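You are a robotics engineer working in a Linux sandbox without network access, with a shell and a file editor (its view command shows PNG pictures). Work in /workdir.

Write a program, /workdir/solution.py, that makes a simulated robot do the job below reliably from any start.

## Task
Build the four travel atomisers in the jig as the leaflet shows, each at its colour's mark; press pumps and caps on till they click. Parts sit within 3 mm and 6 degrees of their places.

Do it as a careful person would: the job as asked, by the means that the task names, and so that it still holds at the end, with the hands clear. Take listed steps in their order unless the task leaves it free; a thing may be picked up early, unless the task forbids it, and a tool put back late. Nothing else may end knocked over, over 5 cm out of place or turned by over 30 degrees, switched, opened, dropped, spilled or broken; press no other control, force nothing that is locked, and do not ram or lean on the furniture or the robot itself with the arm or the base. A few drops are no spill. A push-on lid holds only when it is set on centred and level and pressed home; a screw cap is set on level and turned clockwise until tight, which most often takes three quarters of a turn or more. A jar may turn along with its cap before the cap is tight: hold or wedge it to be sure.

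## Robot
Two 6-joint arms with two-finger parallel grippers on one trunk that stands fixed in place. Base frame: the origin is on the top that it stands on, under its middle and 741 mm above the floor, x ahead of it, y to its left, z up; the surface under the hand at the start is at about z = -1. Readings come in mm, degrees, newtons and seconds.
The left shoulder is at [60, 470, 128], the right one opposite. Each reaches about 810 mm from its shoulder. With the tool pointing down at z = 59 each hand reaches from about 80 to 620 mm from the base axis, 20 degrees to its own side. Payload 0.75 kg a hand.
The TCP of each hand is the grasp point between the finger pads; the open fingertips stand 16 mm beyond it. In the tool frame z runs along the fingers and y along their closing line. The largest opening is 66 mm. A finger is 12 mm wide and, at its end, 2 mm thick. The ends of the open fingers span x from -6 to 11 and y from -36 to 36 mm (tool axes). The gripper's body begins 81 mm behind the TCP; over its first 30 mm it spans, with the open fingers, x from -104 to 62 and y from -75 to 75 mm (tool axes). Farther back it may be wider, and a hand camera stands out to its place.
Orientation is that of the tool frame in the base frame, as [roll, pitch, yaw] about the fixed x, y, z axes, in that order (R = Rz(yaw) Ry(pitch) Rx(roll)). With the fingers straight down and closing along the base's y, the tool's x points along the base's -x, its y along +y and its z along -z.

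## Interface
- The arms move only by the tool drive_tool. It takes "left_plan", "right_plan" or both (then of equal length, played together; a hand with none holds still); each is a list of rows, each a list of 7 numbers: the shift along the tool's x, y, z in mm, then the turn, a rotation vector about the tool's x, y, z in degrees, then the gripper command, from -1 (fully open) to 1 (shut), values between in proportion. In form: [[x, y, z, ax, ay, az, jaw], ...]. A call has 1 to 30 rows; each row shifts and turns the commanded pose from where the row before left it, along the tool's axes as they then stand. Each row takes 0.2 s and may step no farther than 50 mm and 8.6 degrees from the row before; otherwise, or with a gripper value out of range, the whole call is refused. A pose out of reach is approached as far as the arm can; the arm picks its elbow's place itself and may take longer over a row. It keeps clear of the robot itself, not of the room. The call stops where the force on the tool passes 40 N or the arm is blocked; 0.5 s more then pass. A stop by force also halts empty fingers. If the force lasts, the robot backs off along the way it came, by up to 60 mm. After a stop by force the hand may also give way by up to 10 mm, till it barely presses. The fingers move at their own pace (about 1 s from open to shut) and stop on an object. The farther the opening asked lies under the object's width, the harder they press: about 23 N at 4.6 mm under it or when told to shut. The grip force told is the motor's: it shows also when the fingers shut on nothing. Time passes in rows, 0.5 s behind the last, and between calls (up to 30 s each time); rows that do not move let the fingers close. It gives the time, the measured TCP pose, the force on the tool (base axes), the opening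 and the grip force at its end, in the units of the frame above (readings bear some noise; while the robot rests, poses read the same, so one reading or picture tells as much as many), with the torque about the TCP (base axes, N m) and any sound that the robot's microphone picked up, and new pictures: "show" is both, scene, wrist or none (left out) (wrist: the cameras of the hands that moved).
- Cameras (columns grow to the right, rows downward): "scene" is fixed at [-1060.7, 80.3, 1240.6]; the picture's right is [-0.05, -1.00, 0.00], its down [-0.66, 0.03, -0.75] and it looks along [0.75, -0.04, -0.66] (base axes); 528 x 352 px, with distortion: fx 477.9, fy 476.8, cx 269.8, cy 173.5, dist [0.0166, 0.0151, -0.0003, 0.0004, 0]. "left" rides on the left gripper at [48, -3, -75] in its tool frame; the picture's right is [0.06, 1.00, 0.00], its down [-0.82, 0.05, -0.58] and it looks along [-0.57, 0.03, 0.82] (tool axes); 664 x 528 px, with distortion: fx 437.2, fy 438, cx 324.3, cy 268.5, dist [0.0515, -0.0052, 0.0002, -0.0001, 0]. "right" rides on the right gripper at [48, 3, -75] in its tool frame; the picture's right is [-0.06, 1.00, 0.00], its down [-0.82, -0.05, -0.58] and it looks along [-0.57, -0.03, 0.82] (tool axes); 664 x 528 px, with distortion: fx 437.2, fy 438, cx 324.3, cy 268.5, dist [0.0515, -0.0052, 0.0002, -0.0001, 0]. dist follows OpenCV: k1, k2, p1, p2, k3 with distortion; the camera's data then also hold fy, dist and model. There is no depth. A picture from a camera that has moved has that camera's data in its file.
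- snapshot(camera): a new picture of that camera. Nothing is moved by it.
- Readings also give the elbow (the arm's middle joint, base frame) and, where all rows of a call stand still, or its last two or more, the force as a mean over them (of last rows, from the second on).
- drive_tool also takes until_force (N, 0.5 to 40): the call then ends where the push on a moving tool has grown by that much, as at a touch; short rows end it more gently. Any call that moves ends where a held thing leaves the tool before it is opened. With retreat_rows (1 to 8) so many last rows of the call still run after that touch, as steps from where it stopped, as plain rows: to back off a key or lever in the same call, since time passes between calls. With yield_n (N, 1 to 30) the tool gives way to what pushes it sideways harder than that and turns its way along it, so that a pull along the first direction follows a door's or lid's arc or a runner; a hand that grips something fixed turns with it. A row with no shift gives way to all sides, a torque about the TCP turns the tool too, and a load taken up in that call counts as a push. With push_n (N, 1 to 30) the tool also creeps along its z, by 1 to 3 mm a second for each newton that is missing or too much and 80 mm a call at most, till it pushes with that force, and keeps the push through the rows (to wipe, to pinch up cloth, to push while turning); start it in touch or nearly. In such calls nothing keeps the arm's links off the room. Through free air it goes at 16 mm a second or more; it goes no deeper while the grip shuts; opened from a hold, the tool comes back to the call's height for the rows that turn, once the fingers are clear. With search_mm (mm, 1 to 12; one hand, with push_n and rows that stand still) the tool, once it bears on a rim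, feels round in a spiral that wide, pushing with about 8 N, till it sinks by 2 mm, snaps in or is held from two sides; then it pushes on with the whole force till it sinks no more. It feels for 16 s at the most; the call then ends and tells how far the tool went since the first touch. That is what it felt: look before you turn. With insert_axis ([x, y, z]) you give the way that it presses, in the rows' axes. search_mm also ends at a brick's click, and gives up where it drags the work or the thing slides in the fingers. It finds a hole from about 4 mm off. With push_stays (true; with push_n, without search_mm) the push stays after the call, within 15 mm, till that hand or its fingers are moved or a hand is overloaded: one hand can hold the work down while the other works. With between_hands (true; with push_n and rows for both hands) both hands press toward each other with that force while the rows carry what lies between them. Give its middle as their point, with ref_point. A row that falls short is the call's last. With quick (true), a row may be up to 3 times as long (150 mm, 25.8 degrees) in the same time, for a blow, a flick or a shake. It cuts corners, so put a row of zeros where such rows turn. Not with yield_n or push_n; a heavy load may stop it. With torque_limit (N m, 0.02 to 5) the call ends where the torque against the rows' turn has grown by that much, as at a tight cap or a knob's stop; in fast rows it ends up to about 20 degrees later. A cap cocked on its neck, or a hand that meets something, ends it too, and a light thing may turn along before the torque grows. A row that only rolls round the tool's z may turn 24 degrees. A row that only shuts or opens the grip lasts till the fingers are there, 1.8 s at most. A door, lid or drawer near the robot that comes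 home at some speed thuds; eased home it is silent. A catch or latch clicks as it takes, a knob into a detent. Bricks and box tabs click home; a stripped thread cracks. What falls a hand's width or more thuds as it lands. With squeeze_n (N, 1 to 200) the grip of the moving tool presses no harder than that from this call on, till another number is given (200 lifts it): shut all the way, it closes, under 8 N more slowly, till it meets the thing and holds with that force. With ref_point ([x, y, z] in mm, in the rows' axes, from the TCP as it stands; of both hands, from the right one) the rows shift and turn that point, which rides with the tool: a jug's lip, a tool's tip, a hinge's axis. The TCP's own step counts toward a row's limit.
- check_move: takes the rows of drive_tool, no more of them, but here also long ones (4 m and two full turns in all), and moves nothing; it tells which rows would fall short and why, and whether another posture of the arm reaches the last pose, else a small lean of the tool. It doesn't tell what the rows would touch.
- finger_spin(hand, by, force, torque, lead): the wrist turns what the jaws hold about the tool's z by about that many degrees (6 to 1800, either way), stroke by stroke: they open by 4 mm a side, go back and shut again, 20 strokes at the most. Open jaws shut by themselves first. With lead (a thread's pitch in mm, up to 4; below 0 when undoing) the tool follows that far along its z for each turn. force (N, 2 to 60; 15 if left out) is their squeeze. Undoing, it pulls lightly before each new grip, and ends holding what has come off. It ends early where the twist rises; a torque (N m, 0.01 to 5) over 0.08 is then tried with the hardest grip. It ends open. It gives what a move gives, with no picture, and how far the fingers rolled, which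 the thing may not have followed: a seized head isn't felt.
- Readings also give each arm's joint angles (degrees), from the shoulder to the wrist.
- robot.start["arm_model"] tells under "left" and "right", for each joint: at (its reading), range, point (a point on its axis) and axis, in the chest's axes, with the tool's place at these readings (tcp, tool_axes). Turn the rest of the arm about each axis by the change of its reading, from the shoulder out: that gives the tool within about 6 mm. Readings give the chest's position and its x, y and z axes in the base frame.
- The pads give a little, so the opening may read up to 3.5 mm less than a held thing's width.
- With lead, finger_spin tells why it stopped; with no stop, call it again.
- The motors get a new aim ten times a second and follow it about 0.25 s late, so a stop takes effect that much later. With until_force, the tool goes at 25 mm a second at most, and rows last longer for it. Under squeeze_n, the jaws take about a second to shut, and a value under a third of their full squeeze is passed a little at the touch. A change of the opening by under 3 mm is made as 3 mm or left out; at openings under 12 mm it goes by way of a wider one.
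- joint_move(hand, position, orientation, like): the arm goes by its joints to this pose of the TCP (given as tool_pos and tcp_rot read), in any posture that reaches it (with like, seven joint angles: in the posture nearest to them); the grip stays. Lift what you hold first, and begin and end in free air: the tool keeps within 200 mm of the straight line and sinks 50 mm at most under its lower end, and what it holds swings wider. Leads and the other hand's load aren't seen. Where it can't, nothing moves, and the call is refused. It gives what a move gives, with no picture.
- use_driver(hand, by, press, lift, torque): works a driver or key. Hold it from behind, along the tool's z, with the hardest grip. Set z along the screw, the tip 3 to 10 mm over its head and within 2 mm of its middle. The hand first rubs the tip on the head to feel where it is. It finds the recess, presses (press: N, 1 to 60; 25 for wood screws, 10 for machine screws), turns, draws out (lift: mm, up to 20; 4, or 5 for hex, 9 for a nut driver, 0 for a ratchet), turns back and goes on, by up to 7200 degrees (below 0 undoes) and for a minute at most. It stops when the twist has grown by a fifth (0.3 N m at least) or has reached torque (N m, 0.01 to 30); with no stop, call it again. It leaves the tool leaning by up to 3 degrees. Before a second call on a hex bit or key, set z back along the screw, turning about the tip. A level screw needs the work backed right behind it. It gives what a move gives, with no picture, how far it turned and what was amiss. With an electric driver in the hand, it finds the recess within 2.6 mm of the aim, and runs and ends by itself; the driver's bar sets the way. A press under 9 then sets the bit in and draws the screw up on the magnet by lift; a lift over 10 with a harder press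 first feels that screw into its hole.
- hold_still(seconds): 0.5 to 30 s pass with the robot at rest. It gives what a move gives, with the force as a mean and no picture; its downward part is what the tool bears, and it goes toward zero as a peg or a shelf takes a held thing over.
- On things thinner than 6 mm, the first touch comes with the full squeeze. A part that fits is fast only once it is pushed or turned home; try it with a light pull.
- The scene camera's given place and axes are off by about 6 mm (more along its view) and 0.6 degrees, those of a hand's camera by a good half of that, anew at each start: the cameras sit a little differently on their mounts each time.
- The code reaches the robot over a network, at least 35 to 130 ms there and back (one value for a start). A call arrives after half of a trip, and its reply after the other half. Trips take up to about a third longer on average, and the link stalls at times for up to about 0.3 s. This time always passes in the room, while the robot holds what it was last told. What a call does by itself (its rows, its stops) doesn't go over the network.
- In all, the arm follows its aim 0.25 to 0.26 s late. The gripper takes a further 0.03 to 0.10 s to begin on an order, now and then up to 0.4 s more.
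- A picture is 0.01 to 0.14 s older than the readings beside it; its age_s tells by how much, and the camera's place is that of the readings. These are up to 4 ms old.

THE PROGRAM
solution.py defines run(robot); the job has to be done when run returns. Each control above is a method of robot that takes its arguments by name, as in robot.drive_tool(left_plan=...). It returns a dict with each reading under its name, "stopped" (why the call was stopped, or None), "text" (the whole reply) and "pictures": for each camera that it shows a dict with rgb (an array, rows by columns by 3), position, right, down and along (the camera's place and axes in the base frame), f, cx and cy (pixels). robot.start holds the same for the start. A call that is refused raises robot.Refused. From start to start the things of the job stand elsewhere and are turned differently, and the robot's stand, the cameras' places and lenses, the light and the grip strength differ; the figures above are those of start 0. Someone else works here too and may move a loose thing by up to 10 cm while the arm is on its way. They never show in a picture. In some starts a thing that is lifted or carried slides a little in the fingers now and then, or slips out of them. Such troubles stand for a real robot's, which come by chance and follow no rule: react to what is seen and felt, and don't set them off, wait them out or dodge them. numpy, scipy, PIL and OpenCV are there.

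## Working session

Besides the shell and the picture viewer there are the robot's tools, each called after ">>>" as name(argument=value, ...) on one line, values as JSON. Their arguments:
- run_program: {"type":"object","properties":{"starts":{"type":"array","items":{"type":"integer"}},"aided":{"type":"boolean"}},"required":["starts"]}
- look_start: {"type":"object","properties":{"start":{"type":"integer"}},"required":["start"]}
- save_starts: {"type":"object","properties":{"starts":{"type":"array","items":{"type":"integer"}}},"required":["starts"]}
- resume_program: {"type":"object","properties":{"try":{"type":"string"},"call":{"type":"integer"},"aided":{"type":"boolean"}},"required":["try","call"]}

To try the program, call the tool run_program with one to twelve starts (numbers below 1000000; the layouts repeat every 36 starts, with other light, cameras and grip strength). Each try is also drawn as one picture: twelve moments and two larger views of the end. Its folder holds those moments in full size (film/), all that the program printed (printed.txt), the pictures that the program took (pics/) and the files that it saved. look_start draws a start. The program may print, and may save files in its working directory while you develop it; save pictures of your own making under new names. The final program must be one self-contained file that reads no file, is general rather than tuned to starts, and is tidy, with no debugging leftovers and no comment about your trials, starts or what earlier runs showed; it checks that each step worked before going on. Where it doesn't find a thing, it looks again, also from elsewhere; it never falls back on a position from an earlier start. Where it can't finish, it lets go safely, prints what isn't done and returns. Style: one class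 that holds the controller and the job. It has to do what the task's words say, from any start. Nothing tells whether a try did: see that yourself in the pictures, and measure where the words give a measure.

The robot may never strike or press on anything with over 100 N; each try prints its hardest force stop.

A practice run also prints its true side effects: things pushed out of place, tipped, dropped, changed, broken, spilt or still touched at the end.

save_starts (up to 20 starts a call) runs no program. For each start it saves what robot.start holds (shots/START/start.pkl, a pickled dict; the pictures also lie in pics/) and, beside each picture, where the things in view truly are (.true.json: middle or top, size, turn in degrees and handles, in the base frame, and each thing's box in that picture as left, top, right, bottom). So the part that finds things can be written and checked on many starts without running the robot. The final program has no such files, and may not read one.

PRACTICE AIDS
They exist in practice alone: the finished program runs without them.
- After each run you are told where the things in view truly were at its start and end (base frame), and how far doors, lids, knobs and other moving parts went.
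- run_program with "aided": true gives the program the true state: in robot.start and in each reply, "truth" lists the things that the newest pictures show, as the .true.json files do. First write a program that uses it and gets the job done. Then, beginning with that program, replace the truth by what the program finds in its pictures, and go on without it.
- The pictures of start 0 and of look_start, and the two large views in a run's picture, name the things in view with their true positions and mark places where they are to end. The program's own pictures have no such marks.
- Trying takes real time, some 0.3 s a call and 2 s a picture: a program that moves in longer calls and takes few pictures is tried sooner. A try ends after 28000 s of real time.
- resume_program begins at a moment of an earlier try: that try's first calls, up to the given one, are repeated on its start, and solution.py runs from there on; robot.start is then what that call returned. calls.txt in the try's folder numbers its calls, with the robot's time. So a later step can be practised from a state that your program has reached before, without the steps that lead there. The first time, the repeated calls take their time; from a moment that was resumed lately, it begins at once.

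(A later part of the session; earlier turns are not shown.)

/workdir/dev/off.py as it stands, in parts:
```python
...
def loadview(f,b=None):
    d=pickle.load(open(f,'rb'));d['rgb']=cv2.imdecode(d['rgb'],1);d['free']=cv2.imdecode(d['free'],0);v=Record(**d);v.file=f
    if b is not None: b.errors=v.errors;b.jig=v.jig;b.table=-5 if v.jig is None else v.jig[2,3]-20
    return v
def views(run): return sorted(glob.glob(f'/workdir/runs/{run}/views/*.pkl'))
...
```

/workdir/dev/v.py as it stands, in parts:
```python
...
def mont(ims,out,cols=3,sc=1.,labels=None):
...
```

```bash
cd /workdir && cat dev/job.py
```

```text
"""Builds four travel atomisers in their jig: shells, vials, pumps, caps.

Lengths are in mm, angles in degrees, poses are 4x4 matrices in the base frame.
"""
from types import SimpleNamespace as Record

import cv2
import numpy as np
from numpy.linalg import inv, norm
from scipy.spatial.transform import Rotation

# ------------------------------------------------------------------ geometry


def shift(x=0.0, y=0.0, z=0.0):
    pose = np.eye(4)
    pose[:3, 3] = x, y, z
    return pose


def turn(x=0.0, y=0.0, z=0.0):
    pose = np.eye(4)
    pose[:3, :3] = cv2.Rodrigues(np.radians([x, y, z], dtype=float))[0]
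    return pose


def to_pose(vector):
    pose = turn(*vector[3:])
    pose[:3, 3] = vector[:3]
    return pose


def to_vector(pose):
    return np.concatenate([pose[:3, 3], np.degrees(cv2.Rodrigues(pose[:3, :3])[0].ravel())])


def apply(pose, points):
    return np.asarray(points, float) @ pose[:3, :3].T + pose[:3, 3]


def unit(vectors):
    return vectors / np.maximum(norm(vectors, axis=-1, keepdims=True), 1e-12)


def bearing(vector):
    return np.degrees(np.arctan2(vector[1], vector[0]))


def grid(*axes):
    return np.stack(np.meshgrid(*axes, indexing="ij"), -1).reshape(-1, len(axes)).astype(float)


def blend(start, end, share):
    step = to_vector(inv(start) @ end)
    return start @ to_pose(step * share)


def box(pose, half):
    return Record(inverse=inv(pose), half=np.array(half, float), round=False)


def cylinder(pose, low, high, radius):
    return Record(inverse=inv(pose @ shift(z=(low + high) / 2)),
                  half=np.array([radius, radius, (high - low) / 2]), round=True)


def distance_to(solid, points):
    """Signed distance of points from a box or cylinder."""
    local = np.abs(apply(solid.inverse, points))
    if solid.round:
        local = np.stack([np.hypot(local[..., 0], local[..., 1]), local[..., 2]], -1)
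    excess = local - solid.half[-local.shape[-1]:]
    return norm(np.maximum(excess, 0), axis=-1) + np.minimum(excess.max(-1), 0)


def hidden_by(solid, eye, points):
    """Which points the solid hides from the eye."""
    start = apply(solid.inverse, eye)
    ray = apply(solid.inverse, points) - start + 1e-9
    a, b = (-solid.half - start) / ray, (solid.half - start) / ray
    enter, leave = np.minimum(a, b).max(-1), np.maximum(a, b).min(-1)
    if solid.round:
        square = (ray[..., :2] ** 2).sum(-1)
        nearest = -(ray[..., :2] @ start[:2]) / square
        spread = nearest ** 2 - (start[:2] @ start[:2] - solid.half[0] ** 2) / square
        spread = np.sqrt(np.maximum(spread, 0))
        enter, leave = np.maximum(enter, nearest - spread), np.minimum(leave, nearest + spread)
    return np.maximum(enter, 0) < np.minimum(leave, 1)


# ----------------------------------------------------------------- the robot

SIDE = {"left": -1, "right": 1}
OTHER = {"left": "right", "right": "left"}
UPPER_ARM, FOREARM, HAND_LENGTH = (59.55, 300.0), 300.0, 199.7
JOINT_LOW = np.array([-150, -100, 24, -110, 18, -171])
JOINT_HIGH = np.array([150, 66, 172, 110, 122, 171])
FRICTION = np.array([0.17, 1.05, 0.5, 0.28, 0.33, 0.2])
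PAD_X, FINGERTIP, FULL_OPENING = 2.5, 16.0, 66.0
DOWN = turn(y=180)


def shoulder(hand):
    return np.array([60.0, -470.0 * SIDE[hand], 128.0])


def arm_frames(hand, joints):
    """The poses of the elbow and of the tool."""
    side = SIDE[hand]
    elbow = (shift(*shoulder(hand)) @ turn(z=side * joints[0]) @ turn(y=joints[1])
             @ shift(UPPER_ARM[0], 0, UPPER_ARM[1]) @ turn(y=joints[2]))
    tool = (elbow @ shift(z=FOREARM) @ turn(z=side * joints[3]) @ turn(y=joints[4])
            @ turn(z=side * joints[5]) @ shift(z=HAND_LENGTH))
    return elbow, tool


def forward(hand, joints):
    return arm_frames(hand, joints)[1]


def inverse(hand, tool):
    """Elbow-up joint angles for a tool pose; a stretched arm where it is out of reach."""
    side = SIDE[hand]
    wrist = apply(tool, [0, 0, -HAND_LENGTH]) - shoulder(hand)
    upper, span, crank = norm(UPPER_ARM), norm(wrist), bearing(UPPER_ARM[::-1])
    bend, rise = np.degrees(np.arccos(np.clip([
        (span ** 2 - upper ** 2 - FOREARM ** 2) / (2 * upper * FOREARM),
        (span ** 2 + upper ** 2 - FOREARM ** 2) / (2 * upper * span)], -1, 1)))
    lift = bearing([wrist[2], norm(wrist[:2])]) - rise - crank
    rest = (turn(z=bearing(wrist)) @ turn(y=lift + bend + crank)).T @ tool
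    return np.array([side * bearing(wrist), lift, bend + crank, side * bearing(rest[:2, 2]),
                     np.degrees(np.arccos(np.clip(rest[2, 2], -1, 1))),
                     side * bearing([-rest[2, 0], rest[2, 1]])])


def gravity_load(joints):
    """Roughly the torque of the arm's own weight on each joint, N m."""
    lift, fore, roll, pitch = np.radians([joints[1], joints[1] + joints[2], joints[3], joints[4]])
    hand = 0.7 * (np.sin(fore) * np.cos(pitch) + np.cos(fore) * np.sin(pitch) * np.cos(roll))
    elbow = 3.55 * np.sin(fore) + hand
    return np.array([0, 6.3 * np.sin(lift + 0.2) + elbow, elbow,
                     -0.7 * np.sin(fore) * np.sin(pitch) * np.sin(roll),
                     0.7 * (np.cos(fore) * np.sin(pitch) + np.sin(fore) * np.cos(pitch) * np.cos(roll)), 0])


def camera_mount(hand):
    return shift(48.2, 2.6 * SIDE[hand], -74.9) @ turn(z=3.4 * SIDE[hand]) @ turn(y=-35.1) @ turn(z=90)


# ------------------------------------------------------------------ the work

COLOURS = ("pink", "gold", "teal", "purple")
HUES = {"pink": 340, "gold": 42, "teal": 177, "purple": 272}
HOLE_Y = np.array([81.0, 27.0, -27.0, -81.0])
HOLE_RADIUS, HOLE_DEPTH = 13.8, 14.0
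MARK_X, MARK_Z, MARK_HALF = -21.0, 1.1, (4.0, 15.0)
JIG_X, JIG_HALF = -2.0, (26.0, 112.0, 10.0)


def rectangle(x, y, z, half, spacing):
    """Points round a level rectangle and their outward normals."""
    points, normals = [], []
    for axis in (0, 1):
        count = max(3, int(2 * half[1 - axis] / spacing))
        along = np.linspace(-1, 1, count) * (half[1 - axis] - 1.5)
        for sign in (-1, 1):
            normal = sign * np.eye(3)[axis]
            points.append([x, y, z] + normal * half[axis] + np.outer(along, np.eye(3)[1 - axis]))
            normals.append(np.tile(normal, (count, 1)))
    return np.vstack(points), np.vstack(normals)


def ring(count):
    angle = np.arange(count) * 2 * np.pi / count
    return np.stack([np.cos(angle), np.sin(angle), 0 * angle], -1)


def jig_edges(eye):
    """The jig's clean edges as seen from the eye: points and directions to their brighter side."""
    points, normals = [], []
    for y in HOLE_Y:
        mark, outward = rectangle(MARK_X, y, MARK_Z, MARK_HALF, 2.5)
        points.append(mark)
        normals.append(-outward)
    for edge, outward in [([0, y, 0] + HOLE_RADIUS * ring(36), ring(36)) for y in HOLE_Y] + [
            rectangle(JIG_X, 0, 0, JIG_HALF, 4)]:
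        far_side = (unit(eye - edge) * outward).sum(1) < -0.08
        points.append(edge[far_side])
        normals.append(outward[far_side])
    return np.vstack(points), np.vstack(normals)


def sample(image, pixels):
    shape = pixels.shape[:-1]
    pixels = np.clip(pixels, -9, 9999).astype(np.float32).reshape(-1, shape[-1], 2)
    return cv2.remap(image, pixels, None, cv2.INTER_LINEAR).reshape(shape + image.shape[2:])


class AtomiserBuilder:
    """The controller of both arms and the job."""

    def __init__(self, robot):
        self.robot = robot
        self.reading = robot.start
        self.sent = {hand: self.read_pose(hand) for hand in SIDE}
        self.jaw = {hand: -1.0 for hand in SIDE}
        self.errors = {hand: np.zeros(18) for hand in SIDE}
        self.sag = {hand: np.array([0, 0.19, 0.12, 0, 0, 0]) for hand in SIDE}
        self.white = {}
        self.jig = None
        self.jig_sightings = []
        self.table = -5.0

    # ---------------------------------------------------------- kinematics

    def read_pose(self, hand):
        pose = shift(*self.reading[hand + "_tool_pos"])
        pose[:3, :3] = Rotation.from_euler("xyz", self.reading[hand + "_tcp_rot"], degrees=True).as_matrix()
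        return pose

    def joints(self, hand):
        return inverse(hand, self.read_pose(hand))

    def opening(self, hand):
        return self.reading[hand + "_grip_width"]

    def tool(self, hand, joints=None):
        """Where the tool truly is at these joint readings."""
        joints = self.joints(hand) if joints is None else joints
        errors = self.errors[hand]
        return forward(hand, joints + errors[:6] + errors[6:12] * gravity_load(joints))

    def joints_for(self, hand, tool):
        """The joint readings at which the tool truly has this pose."""
        joints, errors = inverse(hand, tool), self.errors[hand]
        return joints - errors[:6] - errors[6:12] * gravity_load(joints - errors[:6])

    def mount(self, hand):
        return camera_mount(hand) @ to_pose(self.errors[hand][12:])

    def camera(self, view):
        return self.tool(view.hand, view.joints) @ self.mount(view.hand)

    # -------------------------------------------------------------- motion

    def drive(self, hand, poses, **options):
        """Sends commanded poses as rows; tells whether they ran without a stop."""
        for first in range(0, len(poses), 30):
            rows = []
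            for pose in poses[first:first + 30]:
                rows.append([*to_vector(inv(self.sent[hand]) @ pose).tolist(), float(self.jaw[hand])])
                self.sent[hand] = pose
            self.reading = self.robot.drive_tool(**{hand + "_plan": rows}, **options)
            if self.reading["stopped"]:
                return False
        return True

    def drive_joints(self, hand, waypoints, step=35.0, rest=0):
        """Moves the command through joint angles, no more than step mm a row."""
        poses, start = [], inverse(hand, self.sent[hand])
        for end in waypoints:
            count = 1
            while True:
                path = [forward(hand, joints) for joints in np.linspace(start, end, count + 1)]
                steps = np.array([to_vector(inv(a) @ b) for a, b in zip(path, path[1:])])
                excess = max(norm(steps[:, :3], axis=1).max() / step, norm(steps[:, 3:], axis=1).max() / 8.3)
                if excess <= 1:
                    break
                count = max(count + 1, int(count * excess))
            poses += path[1:]
            start = end
        return self.drive(hand, poses + poses[-1:] * rest)

    def synchronise(self, hand):
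        """Makes the robot's commanded pose a known one, where the arm now rests."""
        pose = forward(hand, self.neutral(hand, self.joints(hand)))
        self.reading = self.robot.joint_move(
            hand=hand, position=pose[:3, 3].tolist(),
            orientation=Rotation.from_matrix(pose[:3, :3]).as_euler("xyz", degrees=True).tolist(),
            like=list(self.reading[hand + "_joint angles"]))
        self.sent[hand] = pose

    def neutral(self, hand, joints):
        """The command that just bears the arm's weight at these joint angles."""
        return joints - self.sag[hand] * gravity_load(joints)

    def lead(self, hand, start, end, share=1.0):
        """The command that brings the joints from start to end against their friction."""
        return self.neutral(hand, end) + share * FRICTION * np.clip((end - start) / 0.06, -1, 1)

    def glide(self, hand, tool, step=10.0, rest=0):
        """Moves the tool along a straight line."""
        start = self.tool(hand)
        change = to_vector(inv(start) @ tool)
        count = int(max(norm(change[:3]) / step, norm(change[3:]) / 6)) + 1
        path = [self.joints_for(hand, blend(start, tool, share)) for share in np.linspace(0, 1, count + 1)]
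        return self.drive_joints(hand, [self.lead(hand, a, b, 0.85) for a, b in zip(path, path[1:])], 45, rest)

    def set_jaws(self, hand, opening, **options):
        self.jaw[hand] = 1 - 2 * opening / FULL_OPENING
        self.drive(hand, [self.sent[hand]] * 3, **options)

    # -------------------------------------------------------------- seeing

    def look(self, hand):
        """Takes a picture with the hand at rest."""
        self.drive(hand, [self.sent[hand]] * 2, show="wrist")
        return self.make_view(hand, self.reading["pictures"][hand])

    def make_view(self, hand, picture):
        view = Record(hand=hand, joints=self.joints(hand), opening=self.opening(hand),
                      focal=np.array([picture["f"], picture.get("fy", picture["f"])]),
                      centre=np.array([picture["cx"], picture["cy"]]),
                      distortion=np.array(picture.get("dist", np.zeros(5)), float))
        raw = np.asarray(picture["rgb"])
        view.free = self.finger_mask(view, raw.shape[:2])
        if hand not in self.white:
            pixels = raw[view.free > 0][::7].astype(float) + 1
            pixels = pixels[(pixels.max(1) < 250) & (pixels.min(1) > 50)]
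            self.white[hand] = np.median(pixels / pixels.mean(1, keepdims=True), 0)
        view.rgb = cv2.transform(raw, np.diag(self.white[hand].min() / self.white[hand]))
        return view

    def finger_mask(self, view, shape):
        """255 where the fingers leave the picture free."""
        mask = np.full(shape, 255, np.uint8)
        calibrated = any(seen.view.hand == view.hand for seen in self.jig_sightings)
        margin = 1.2 if calibrated else 5.0
        blade = np.vstack([grid([-3 - margin, 8 + margin], [-margin, 2 + margin], [16.5 + margin]),
                           grid([-22 - margin, 24 + margin], [4.5 - margin, 24 + margin], [-48])])
        root = grid([-22 - margin, 25.5 + margin], [4.5 - margin, 26], [-48, -60])
        for side in (-1, 1):
            for corners in (blade, root):
                corners = (corners + [0, view.opening / 2, 0]) * [1, side, 1]
                pixels = self.project(view, apply(inv(self.mount(view.hand)), corners))
                cv2.fillConvexPoly(mask, cv2.convexHull(np.clip(pixels, -9999, 9999).astype(np.int32)), 0)
        mask[:2] = mask[-2:] = mask[:, :2] = mask[:, -2:] = 0
        return mask

    @staticmethod
    def project(view, points):
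        """Pixels of points given in the camera's frame."""
        flat = points[..., :2] / np.maximum(points[..., 2:], 1.0)
        square = np.minimum((flat ** 2).sum(-1, keepdims=True), 1.2)
        return flat * (1 + view.distortion[0] * square + view.distortion[1] * square ** 2) * view.focal + view.centre

    def on_plane(self, view, pixels, height):
        """Where the rays of these pixels meet a level plane."""
        bent = (np.asarray(pixels, float) - view.centre) / view.focal
        flat = bent
        for _ in range(3):
            square = (flat ** 2).sum(-1, keepdims=True)
            flat = bent / (1 + view.distortion[0] * square + view.distortion[1] * square ** 2)
        camera = self.camera(view)
        rays = np.concatenate([flat, np.ones_like(square)], -1) @ camera[:3, :3].T
        return camera[:3, 3] + rays * (height - camera[2, 3]) / np.minimum(rays[..., 2:], -0.05)

    @staticmethod
    def colour_mask(view, colour, saturation=0.3):
        """1 where the picture has the colour, fading to 0."""
        rgb = cv2.GaussianBlur(view.rgb.astype(np.float32), (0, 0), 0.9)
        hue, strength, value = cv2.split(cv2.cvtColor(rgb, cv2.COLOR_RGB2HSV))
        off = np.abs((hue - HUES[colour] + 180) % 360 - 180)
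        return (np.clip((32 - off) / 8, 0, 1) * np.clip((strength - saturation) / 0.1 + 0.5, 0, 1)
                * np.clip((strength * value - 6) / 6, 0, 1))

    def match_edges(self, view, image, seen_from, points, tangents, reach, signed):
        """Seeks the picture's edge across each model point: its pixel, normal and strength."""
        pixels = self.project(view, apply(seen_from, points))
        along = unit(self.project(view, apply(seen_from, points + 0.1 * tangents)) - pixels)
        normals = np.stack([along[:, 1], -along[:, 0]], -1)
        offsets = np.arange(-reach - 1.5, reach + 1.6, 0.5)
        line = pixels[:, None] + offsets[:, None] * normals[:, None]
        profile = sample(image, line)
        slope = profile[:, 4:] - profile[:, :-4]
        slope = slope if signed else norm(slope, axis=-1)
        offsets = offsets[3:-3]
        before, peak, after = slope[:, :-2], slope[:, 1:-1], slope[:, 2:]
        merit = np.where((peak >= before) & (peak > after), peak, 0) / (1 + (offsets / reach) ** 2)
        best = np.arange(len(points)), merit.argmax(1)
        bend = np.minimum(before[best] - 2 * peak[best] + after[best], -1e-6)
        found = offsets[best[1]] + np.clip(0.25 * (before[best] - after[best]) / bend, -0.5, 0.5)
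        strength = merit[best] * (sample(view.free, line).min(1) == 255)
        return pixels + found[:, None] * normals, normals, strength

    def edge_equations(self, view, seen_from, points, pixels, normals):
        """Misfit of model points across their edges, and its slope by the model's own shift and turn."""
        local = apply(seen_from, points)
        misfit = ((self.project(view, local) - pixels) * normals).sum(1)
        pull = np.column_stack([normals, -(normals * local[:, :2]).sum(1) / local[:, 2]])
        pull = (pull * view.focal[0] / local[:, 2:]) @ seen_from[:3, :3]
        return misfit, np.hstack([pull, np.radians(np.cross(points, pull))])

    # ------------------------------------------------- jig and calibration

    def jig_contrast(self, view, pose, moves):
        """How well the picture shows the jig's edges for each shift of this pose."""
        seen_from = inv(self.camera(view)) @ pose
        points, normals = jig_edges(inv(seen_from)[:3, 3])
        weight = np.where(points[::2, 2] > 0, 1.0, 0.4)
        light = np.log(cv2.GaussianBlur(view.rgb.max(2).astype(np.float32), (0, 0), 1.2) + 10)
        bright, dark = (self.project(view, apply(seen_from, (points + side * normals)[::2] + moves[:, None]))
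                        for side in (1.8, -1.8))
        free = np.minimum(sample(view.free, bright), sample(view.free, dark)) == 255
        return (np.clip(sample(light, bright) - sample(light, dark), -0.3, 0.3) * free) @ weight / (0.3 * weight.sum())

    def spot_jig(self, view):
        """The best guess at the jig in this picture, starting from any of its marks: (score, pose)."""
        best = 0.0, None
        moves = grid([-2, 0, 2], [-2, 0, 2], [0])
        for colour in COLOURS:
            mask = (self.colour_mask(view, colour, 0.18) > 0.5) & (view.free > 0)
            for outline in cv2.findContours(mask.astype(np.uint8), cv2.RETR_EXTERNAL, cv2.CHAIN_APPROX_SIMPLE)[0]:
                if cv2.contourArea(outline) < 60:
                    continue
                for height in self.table + np.array([8, 20, 32]):
                    flat = self.on_plane(view, outline[:, 0], height)[:, :2].astype(np.float32)
                    middle, size, angle = cv2.minAreaRect(flat)
                    if not (24 < max(size) < 38 and 4 < min(size) < 13):
                        continue
                    angle += 90 * (size[0] > size[1])
                    for yaw, y in grid(angle + np.array([-2, 0, 2, 178, 180, 182]), HOLE_Y):
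                        pose = shift(*middle, height) @ turn(z=yaw) @ shift(-MARK_X, -y)
                        scores = self.jig_contrast(view, pose, moves)
                        if scores.max() > best[0]:
                            best = scores.max(), pose @ shift(*moves[scores.argmax()])
        return best

    def sight_jig(self, view, doubt, screens=()):
        """Measures the jig's pose in a picture, up to doubt mm from where it is expected, and keeps it."""
        pose = self.jig
        if doubt > 3:
            span = np.arange(-doubt, doubt + 1, 2.0)
            moves = grid(span, span, np.linspace(-0.5, 0.5, 5) * doubt)
            pose = pose @ shift(*moves[self.jig_contrast(view, pose, moves).argmax()])
        start = inv(self.camera(view)) @ pose
        points, normals = jig_edges(inv(start)[:3, 3])
        clear = sample(view.free, self.project(view, apply(start, points))) == 255
        for solid in screens:
            clear &= ~hidden_by(solid, self.camera(view)[:3, 3], apply(pose, points))
        if clear.sum() < 50:
            return False
        points, tangents = points[clear], np.cross(normals[clear], [0, 0, 1])
        light = cv2.GaussianBlur(view.rgb.max(2).astype(np.float32), (0, 0), 0.7)
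        prior, change = np.diag(np.array([1, 1, 1, 4, 4, 4]) / doubt) ** 2, np.zeros(6)
        for reach in (8, 6, 4, 3, 2, 2) if doubt > 3 else (5, 3, 2, 2):
            pixels, across, strength = self.match_edges(
                view, light, start @ to_pose(change), points, tangents, reach, True)
            for _ in range(3):
                misfit, slope = self.edge_equations(view, start @ to_pose(change), points, pixels, across)
                weight = (strength > 4) / (1 + (4 * misfit / reach) ** 2)
                information = slope.T * weight @ slope
                change -= np.linalg.solve(information + prior, slope.T @ (weight * misfit) + prior @ change)
        agreeing = (strength > 4) & (np.abs(misfit) < 1)
        if agreeing.sum() < 45 or agreeing.mean() < 0.55:
            return False
        spread = inv(information + 1e-3 * np.eye(6)) + np.diag([0.2, 0.2, 0.3, 0.1, 0.4, 0.06]) ** 2
        self.jig_sightings.append(Record(view=Record(hand=view.hand, joints=view.joints),
                                         seen=start @ to_pose(change), weight=np.linalg.cholesky(inv(spread)).T))
        return True

    def calibrate(self, rounds=3):
        """Fits the jig's place and the arms' joint offsets, give and camera mounts to all sightings."""
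        usual = [0.6, 0.8, 0.8, 2, 2, 2, 0.01, 0.05, 0.1, 0.4, 0.4, 0.01, 2.5, 2.5, 3.5, 0.4, 0.4, 0.4]
        usual = np.array([1e3] * 4 + usual * 2)
        columns = {"left": np.arange(4, 22), "right": np.arange(22, 40)}

        def adopt(values):
            self.jig = shift(*values[:3]) @ turn(z=values[3])
            self.table = values[2] - 2 * JIG_HALF[2]
            self.errors = {hand: values[columns[hand]] for hand in SIDE}

        def misfit(seen):
            return seen.weight @ to_vector(inv(self.camera(seen.view) @ seen.seen) @ self.jig)

        values = np.concatenate([self.jig[:3, 3], [bearing(self.jig[:, 0])], self.errors["left"], self.errors["right"]])
        for _ in range(rounds):
            information, pull = np.diag(usual ** -2.0), values / usual ** 2
            for seen in self.jig_sightings:
                adopt(values)
                now = misfit(seen)
                if rounds > 3 or not hasattr(seen, "slope"):
                    seen.slope = np.zeros((6, len(values)))
                    for column in [0, 1, 2, 3, *columns[seen.view.hand]]:
                        adopt(values + 0.05 * (np.arange(len(values)) == column))
                        seen.slope[:, column] = (misfit(seen) - now) / 0.05
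                    seen.trust = 1.0
                else:
                    seen.trust = 1 / (1 + now @ now / 40)
                seen.misfit = now
                information += seen.trust * seen.slope.T @ seen.slope
                pull += seen.trust * seen.slope.T @ now
            values = values - np.linalg.solve(information, pull)
        adopt(values)
```

```bash
cd /workdir && cat dev/exp.py dev/off.py dev/v.py solution.py; ls runs dev
```

```text
from job import *
import pickle,os,time
np.set_printoptions(linewidth=200,suppress=True,precision=2,sign=' ')
class Exp(AtomiserBuilder):
    def __init__(s,robot):
        super().__init__(robot);s.nv=0;os.makedirs('views',exist_ok=True);s.f=open('log.txt','w',buffering=1)
    def say(s,*a): print(*a,file=s.f)
    def look(s,h,tag=''):
        v=super().look(h);s.nv+=1
        d=dict(vars(v));d['rgb']=cv2.imencode('.png',v.rgb)[1];d['free']=cv2.imencode('.png',v.free)[1]
        d.update(tag=tag,truth=s.reading.get('truth'),errors=s.errors,jig=s.jig)
        pickle.dump(d,open(f'views/{s.nv:03d}.pkl','wb'));return v
    def true(s,name,near=None):
        c=[t for t in s.reading['truth'] if t['name']==name]
        if near is not None: c.sort(key=lambda t:norm(np.array(t['centre'][:2])-near[:2]))
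        return c[0] if c else dict(centre=None,tilt=None,yaw=None)
    def goto(s,h,tool):
        q=s.joints_for(h,tool);s.drive_joints(h,[s.lead(h,s.joints(h),q,.8)])
    def park(s,h,yaw=0): s.goto(h,shift(280,-380*SIDE[h],230)@turn(z=yaw)@DOWN)
    def setup(s):
        for h in SIDE: s.synchronise(h);s.park(h)
        rng=np.random.default_rng(1)
        for h in SIDE:
            s.goto(h,shift(260,-280*SIDE[h],280)@turn(z=90*SIDE[h])@turn(y=5)@DOWN)
            v=s.look(h)
            if s.jig is None: s.jig=s.spot_jig(v)[1]
            s.sight_jig(v,24);s.calibrate()
            for roll in np.linspace(-150,150,10):
                for _ in range(5000):
                    R=turn(z=rng.uniform(-180,180))@turn(y=rng.uniform(-30,30))@turn(x=rng.normal()*10)@DOWN
                    p=apply(s.jig,[0,rng.normal()*20,0])-apply(R@turn(y=-18),[0,0,rng.uniform(190,240)])-apply(R,[48,0,-75])
                    P=shift(*p)@R;q=s.joints_for(h,P);body=apply(P,grid([-115,62],[-75,75],[-81,-140]))
                    if abs(q[5]-roll)<15 and (q>JOINT_LOW).all() and (q<JOINT_HIGH).all() and p[2]>110 and body[:,0].min()>60 and body[:,0].max()<430:
                        s.goto(h,P);s.say('sight',s.sight_jig(s.look(h),16));s.calibrate();break
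            s.goto(h,shift(280,-200*SIDE[h],230)@DOWN);s.park(h)
        s.calibrate(5);s.say(s.errors,to_vector(s.jig),np.array([norm(x.misfit) for x in s.jig_sightings]))
    def settle(s,h,tool,point=(0,0,0),tol=.3,ztol=1.,n=14):
        goal=apply(tool,point);boost=np.full(6,.8)
        for it in range(n):
            q=s.joints(h);now=apply(s.tool(h),point);e=goal-now
            s.say('   settle',it,e,'lag',q-inverse(h,s.sent[h])-s.sag[h]*gravity_load(q))
            if norm(e[:2])<tol and abs(e[2])<ztol: return True
            J=np.stack([(apply(s.tool(h,q+.1*d),point)-now)/.1 for d in np.eye(6)],1)
            if norm(e[:2])>3: dq=s.joints_for(h,tool)-q
            else:
                dq=np.zeros(6)
                if abs(e[2])>ztol*.8: dq[[1,3,4]]=np.linalg.solve(J[:,[1,3,4]],e)
                else: dq[3:5]=np.linalg.solve(J[:2,3:5],e[:2])
                dq[np.abs(dq)*norm(J,axis=0)<tol*.6]=0
            s.drive_joints(h,[s.neutral(h,q+dq)+boost*FRICTION*np.sign(dq)],rest=1)
            got=s.joints(h)-q
            s.say('      dq',dq,'got',got)
            boost+=np.where(dq!=0,np.clip((dq-got)*np.sign(dq)/FRICTION*.7,-.3,.4)+.15*(abs(got)<.3*abs(dq)),0)
        return False
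    def side(s,h,at,tag):
        o=OTHER[h];d=unit((at-shoulder(o))*[1,1,0]);R=turn(z=bearing(d))@turn(y=-42)@DOWN
        cam=at-apply(R@turn(y=-30),[0,0,250]);P=shift(*(cam-apply(R,[48,0,-75])))@R
        s.goto(o,shift(z=60)@P);s.goto(o,P);s.look(o,tag)
    def dump(s,name):
        pickle.dump({k:v for k,v in vars(s).items() if k not in('robot','reading','f')},open(name+'.pkl','wb'));s.say('DUMP',name,s.reading['time_s'])
    def load(s,path): vars(s).update(pickle.load(open(path,'rb')))
    def rep(s,h,name,tag=''):
        t=s.true(name,s.tool(h)[:3,3]);r=s.reading
        s.say(tag,'tcp',s.tool(h)[:3,3],'open',r[h+'_grip_width'],r[h+'_grasp_force'],'F',r[h+'_wrist_force'],'true',t['centre'],t['tilt'],r['stopped'],[l for l in r['text'].split('\n') if not l.startswith(('left','right','chest','time'))])
# offline helpers
import sys,pickle,time,glob,json
from job import *
from v import mont
np.set_printoptions(linewidth=200,suppress=True,precision=2,sign=' ')
def loadlog(path):
    L=pickle.load(open(path,'rb'));b=AtomiserBuilder(Record(start=L[0]['r']));V=[]
    for l in L:
        if l['r'].get('pictures'):
            b.reading=l['r'];V.append(b.make_view(l['h'],l['r']['pictures'][l['h']]))
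    return b,V
def dots(im,px,c=(255,0,0),k=1):
    for p in px.reshape(-1,2):
        if abs(p).max()<5000: cv2.circle(im,(int(round((p[0]+.5)*k*16-8)),int(round((p[1]+.5)*k*16-8))),14,c,-1,cv2.LINE_AA,4)
    return im
def masked(v):
    im=v.rgb.copy();cv2.drawContours(im,cv2.findContours(v.free,cv2.RETR_LIST,cv2.CHAIN_APPROX_NONE)[0],-1,(0,255,0));return im
START=pickle.load(open('/workdir/shots/0/start.pkl','rb'))
def loadview(f,b=None):
    d=pickle.load(open(f,'rb'));d['rgb']=cv2.imdecode(d['rgb'],1);d['free']=cv2.imdecode(d['free'],0);v=Record(**d);v.file=f
    if b is not None: b.errors=v.errors;b.jig=v.jig;b.table=-5 if v.jig is None else v.jig[2,3]-20
    return v
def views(run): return sorted(glob.glob(f'/workdir/runs/{run}/views/*.pkl'))
def builder(): return AtomiserBuilder(Record(start=START))
import sys, cv2, numpy as np, pickle
def mont(ims,out,cols=3,sc=1.,labels=None):
    o=[]
    for i,im in enumerate(ims):
        im=np.ascontiguousarray(im[:,:,::-1]) if im.ndim==3 else cv2.cvtColor(im,cv2.COLOR_GRAY2BGR)
        im=cv2.resize(im,None,fx=sc,fy=sc,interpolation=cv2.INTER_AREA if sc<1 else cv2.INTER_CUBIC)
        cv2.putText(im,str(labels[i] if labels is not None else i),(3,14),0,.5,(0,0,255),1);o.append(im)
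    H=max(i.shape[0] for i in o);W=max(i.shape[1] for i in o)
    o=[np.pad(i,((0,H-i.shape[0]),(0,W-i.shape[1]),(0,0))) for i in o]
    while len(o)%cols:o.append(o[0]*0)
    cv2.imwrite(out,np.vstack([np.hstack(o[i:i+cols]) for i in range(0,len(o),cols)]))
import sys; sys.path.insert(0,'/workdir/dev')
from exp import *
def run(robot):
    s=Exp(robot);h='left';s.synchronise('right');s.park('right');s.synchronise(h)
    s.goto(h,shift(240,60,130)@turn(z=-60)@turn(y=-15)@DOWN)
    c=s.neutral(h,s.joints(h));s.drive_joints(h,[c],rest=5);q0=s.joints(h);c0=c.copy()
    for j,d,n in((4,.06,30),(0,.03,26),(3,-.06,24)):
        for k in range(n):
            c[j]+=d;s.drive_joints(h,[c]);s.say(j,'%.2f'%(c-c0)[j],s.joints(h)-q0,s.reading[h+'_wrist_force'],s.reading[h+'_ft_torque'])
dev:
__pycache__
a.png
allt.pkl
b.png
exp.py
fits0.pkl
jigfit.py
job.py
kin.py
kin2.py
kin3.py
lay.png
lay.py
lib.py
m.py
mont.py
off.py
scenes0.png
scenes1.png
scenes2.png
stiff.py
v.py
vis.py

runs:
003_start1
004_start0
005_start0
006_start1
006_start10
006_start11
006_start16
006_start2
006_start20
006_start3
006_start4
006_start5
006_start7
006_start8
006_start9
007_start0
008_start0
009_start0
```

View /workdir/start0/pics/000_scene.png

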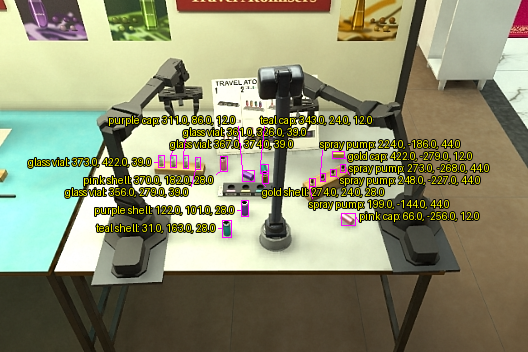

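```bash
cd /workdir/dev && cat > t1.py <<'E'
from off import *
F=views('008_start0');V=[loadview(f) for f in F]
print([(i,v.tag,v.hand) for i,v in enumerate(V)])
mont([v.rgb for v in V[22:34]],'a.png',4,.7,[v.tag for v in V[22:34]])
for t in V[22].truth: print(t)
E
python3 t1.py; cat ../runs/008_start0/calls.txt | head -5; ls ../runs/008_start0
```

```text
[(0, '', 'left'), (1, '', 'left'), (2, '', 'left'), (3, '', 'left'), (4, '', 'left'), (5, '', 'left'), (6, '', 'left'), (7, '', 'left'), (8, '', 'left'), (9, '', 'left'), (10, '', 'left'), (11, '', 'right'), (12, '', 'right'), (13, '', 'right'), (14, '', 'right'), (15, '', 'right'), (16, '', 'right'), (17, '', 'right'), (18, '', 'right'), (19, '', 'right'), (20, '', 'right'), (21, '', 'right'), (22, 'pre', 'left'), (23, 'at', 'left'), (24, 'grip', 'left'), (25, 'lift', 'left'), (26, 'hover', 'left'), (27, 'side', 'right'), (28, 'low', 'left'), (29, 'side', 'right'), (30, 'side', 'right'), (31, 'after', 'left'), (32, 'pre', 'left'), (33, 'at', 'left'), (34, 'grip', 'left'), (35, 'lift', 'left'), (36, 'hover', 'left'), (37, 'side', 'right'), (38, 'low', 'left'), (39, 'side', 'right'), (40, 'side', 'right'), (41, 'after', 'left')]
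{'name': 'pink shell', 'centre': [370.0, 182.0, 28.0], 'size': [26.0, 26.0, 58.0], 'yaw': -75.0, 'tilt': 0, 'foot_top_z': [-1.0, 57.0]}
{'name': 'glass vial', 'centre': [373.0, 422.0, 39.0], 'size': [17.0, 17.0, 70.0], 'yaw': -97.0, 'tilt': 0, 'foot_top_z': [4.0, 74.0]}
{'name': 'gold shell', 'centre': [274.0, 24.0, 28.0], 'size': [26.0, 26.0, 58.0], 'yaw': 26.0, 'tilt': 0, 'foot_top_z': [-1.0, 57.0]}
{'name': 'glass vial', 'centre': [367.0, 374.0, 39.0], 'size': [17.0, 17.0, 70.0], 'yaw': -97.0, 'tilt': 0, 'foot_top_z': [4.0, 74.0]}
{'name': 'teal shell', 'centre': [31.0, 163.0, 28.0], 'size': [26.0, 26.0, 58.0], 'yaw': -152.0, 'tilt': 0, 'foot_top_z': [-1.0, 57.0]}
{'name': 'glass vial', 'centre': [361.0, 326.0, 39.0], 'size': [17.0, 17.0, 70.0], 'yaw': -97.0, 'tilt': 0, 'foot_top_z': [4.0, 74.0]}
{'name': 'purple shell', 'centre': [122.0, 101.0, 28.0], 'size': [26.0, 26.0, 58.0], 'yaw': -63.0, 'tilt': 0, 'foot_top_z': [-1.0, 57.0]}
{'name': 'glass vial', 'centre': [356.0, 279.0, 39.0], 'size': [17.0, 17.0, 70.0], 'yaw': -97.0, 'tilt': 0, 'foot_top_z': [4.0, 74.0]}
{'name': 'spray pump', 'centre': [199.0, -144.0, 44.0], 'size': [18.0, 18.0, 78.0], 'yaw': -59.0, 'tilt': 0, 'foot_top_z': [5.0, 83.0]}
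{'name': 'pink cap', 'centre': [66.0, -256.0, 12.0], 'size': [26.0, 26.0, 44.0], 'yaw': -15.0, 'tilt': 90, 'foot_top_z': [-1.0, 25.0]}
{'name': 'spray pump', 'centre': [224.0, -186.0, 44.0], 'size': [18.0, 18.0, 78.0], 'yaw': -59.0, 'tilt': 0, 'foot_top_z': [5.0, 83.0]}
{'name': 'gold cap', 'centre': [422.0, -279.0, 12.0], 'size': [26.0, 26.0, 44.0], 'yaw': -151.0, 'tilt': 90, 'foot_top_z': [-1.0, 25.0]}
{'name': 'spray pump', 'centre': [248.0, -227.0, 44.0], 'size': [18.0, 18.0, 78.0], 'yaw': -59.0, 'tilt': 0, 'foot_top_z': [5.0, 83.0]}
{'name': 'teal cap', 'centre': [343.0, 24.0, 12.0], 'size': [26.0, 26.0, 44.0], 'yaw': -49.0, 'tilt': 90, 'foot_top_z': [-1.0, 25.0]}
{'name': 'spray pump', 'centre': [273.0, -268.0, 44.0], 'size': [18.0, 18.0, 78.0], 'yaw': -59.0, 'tilt': 0, 'foot_top_z': [5.0, 83.0]}
{'name': 'purple cap', 'centre': [311.0, 86.0, 12.0], 'size': [26.0, 26.0, 44.0], 'yaw': -4.0, 'tilt': 90, 'foot_top_z': [-1.0, 25.0]}
1 0.8 s joint_move
2 2.2 s drive_tool
3 3.0 s joint_move
4 5.6 s drive_tool
5 8.4 s drive_tool
cal.pkl
calls.txt
end.pkl
film
film.png
log.txt
pics
pink.pkl
printed.txt
purp.pkl
solution.py
views
```

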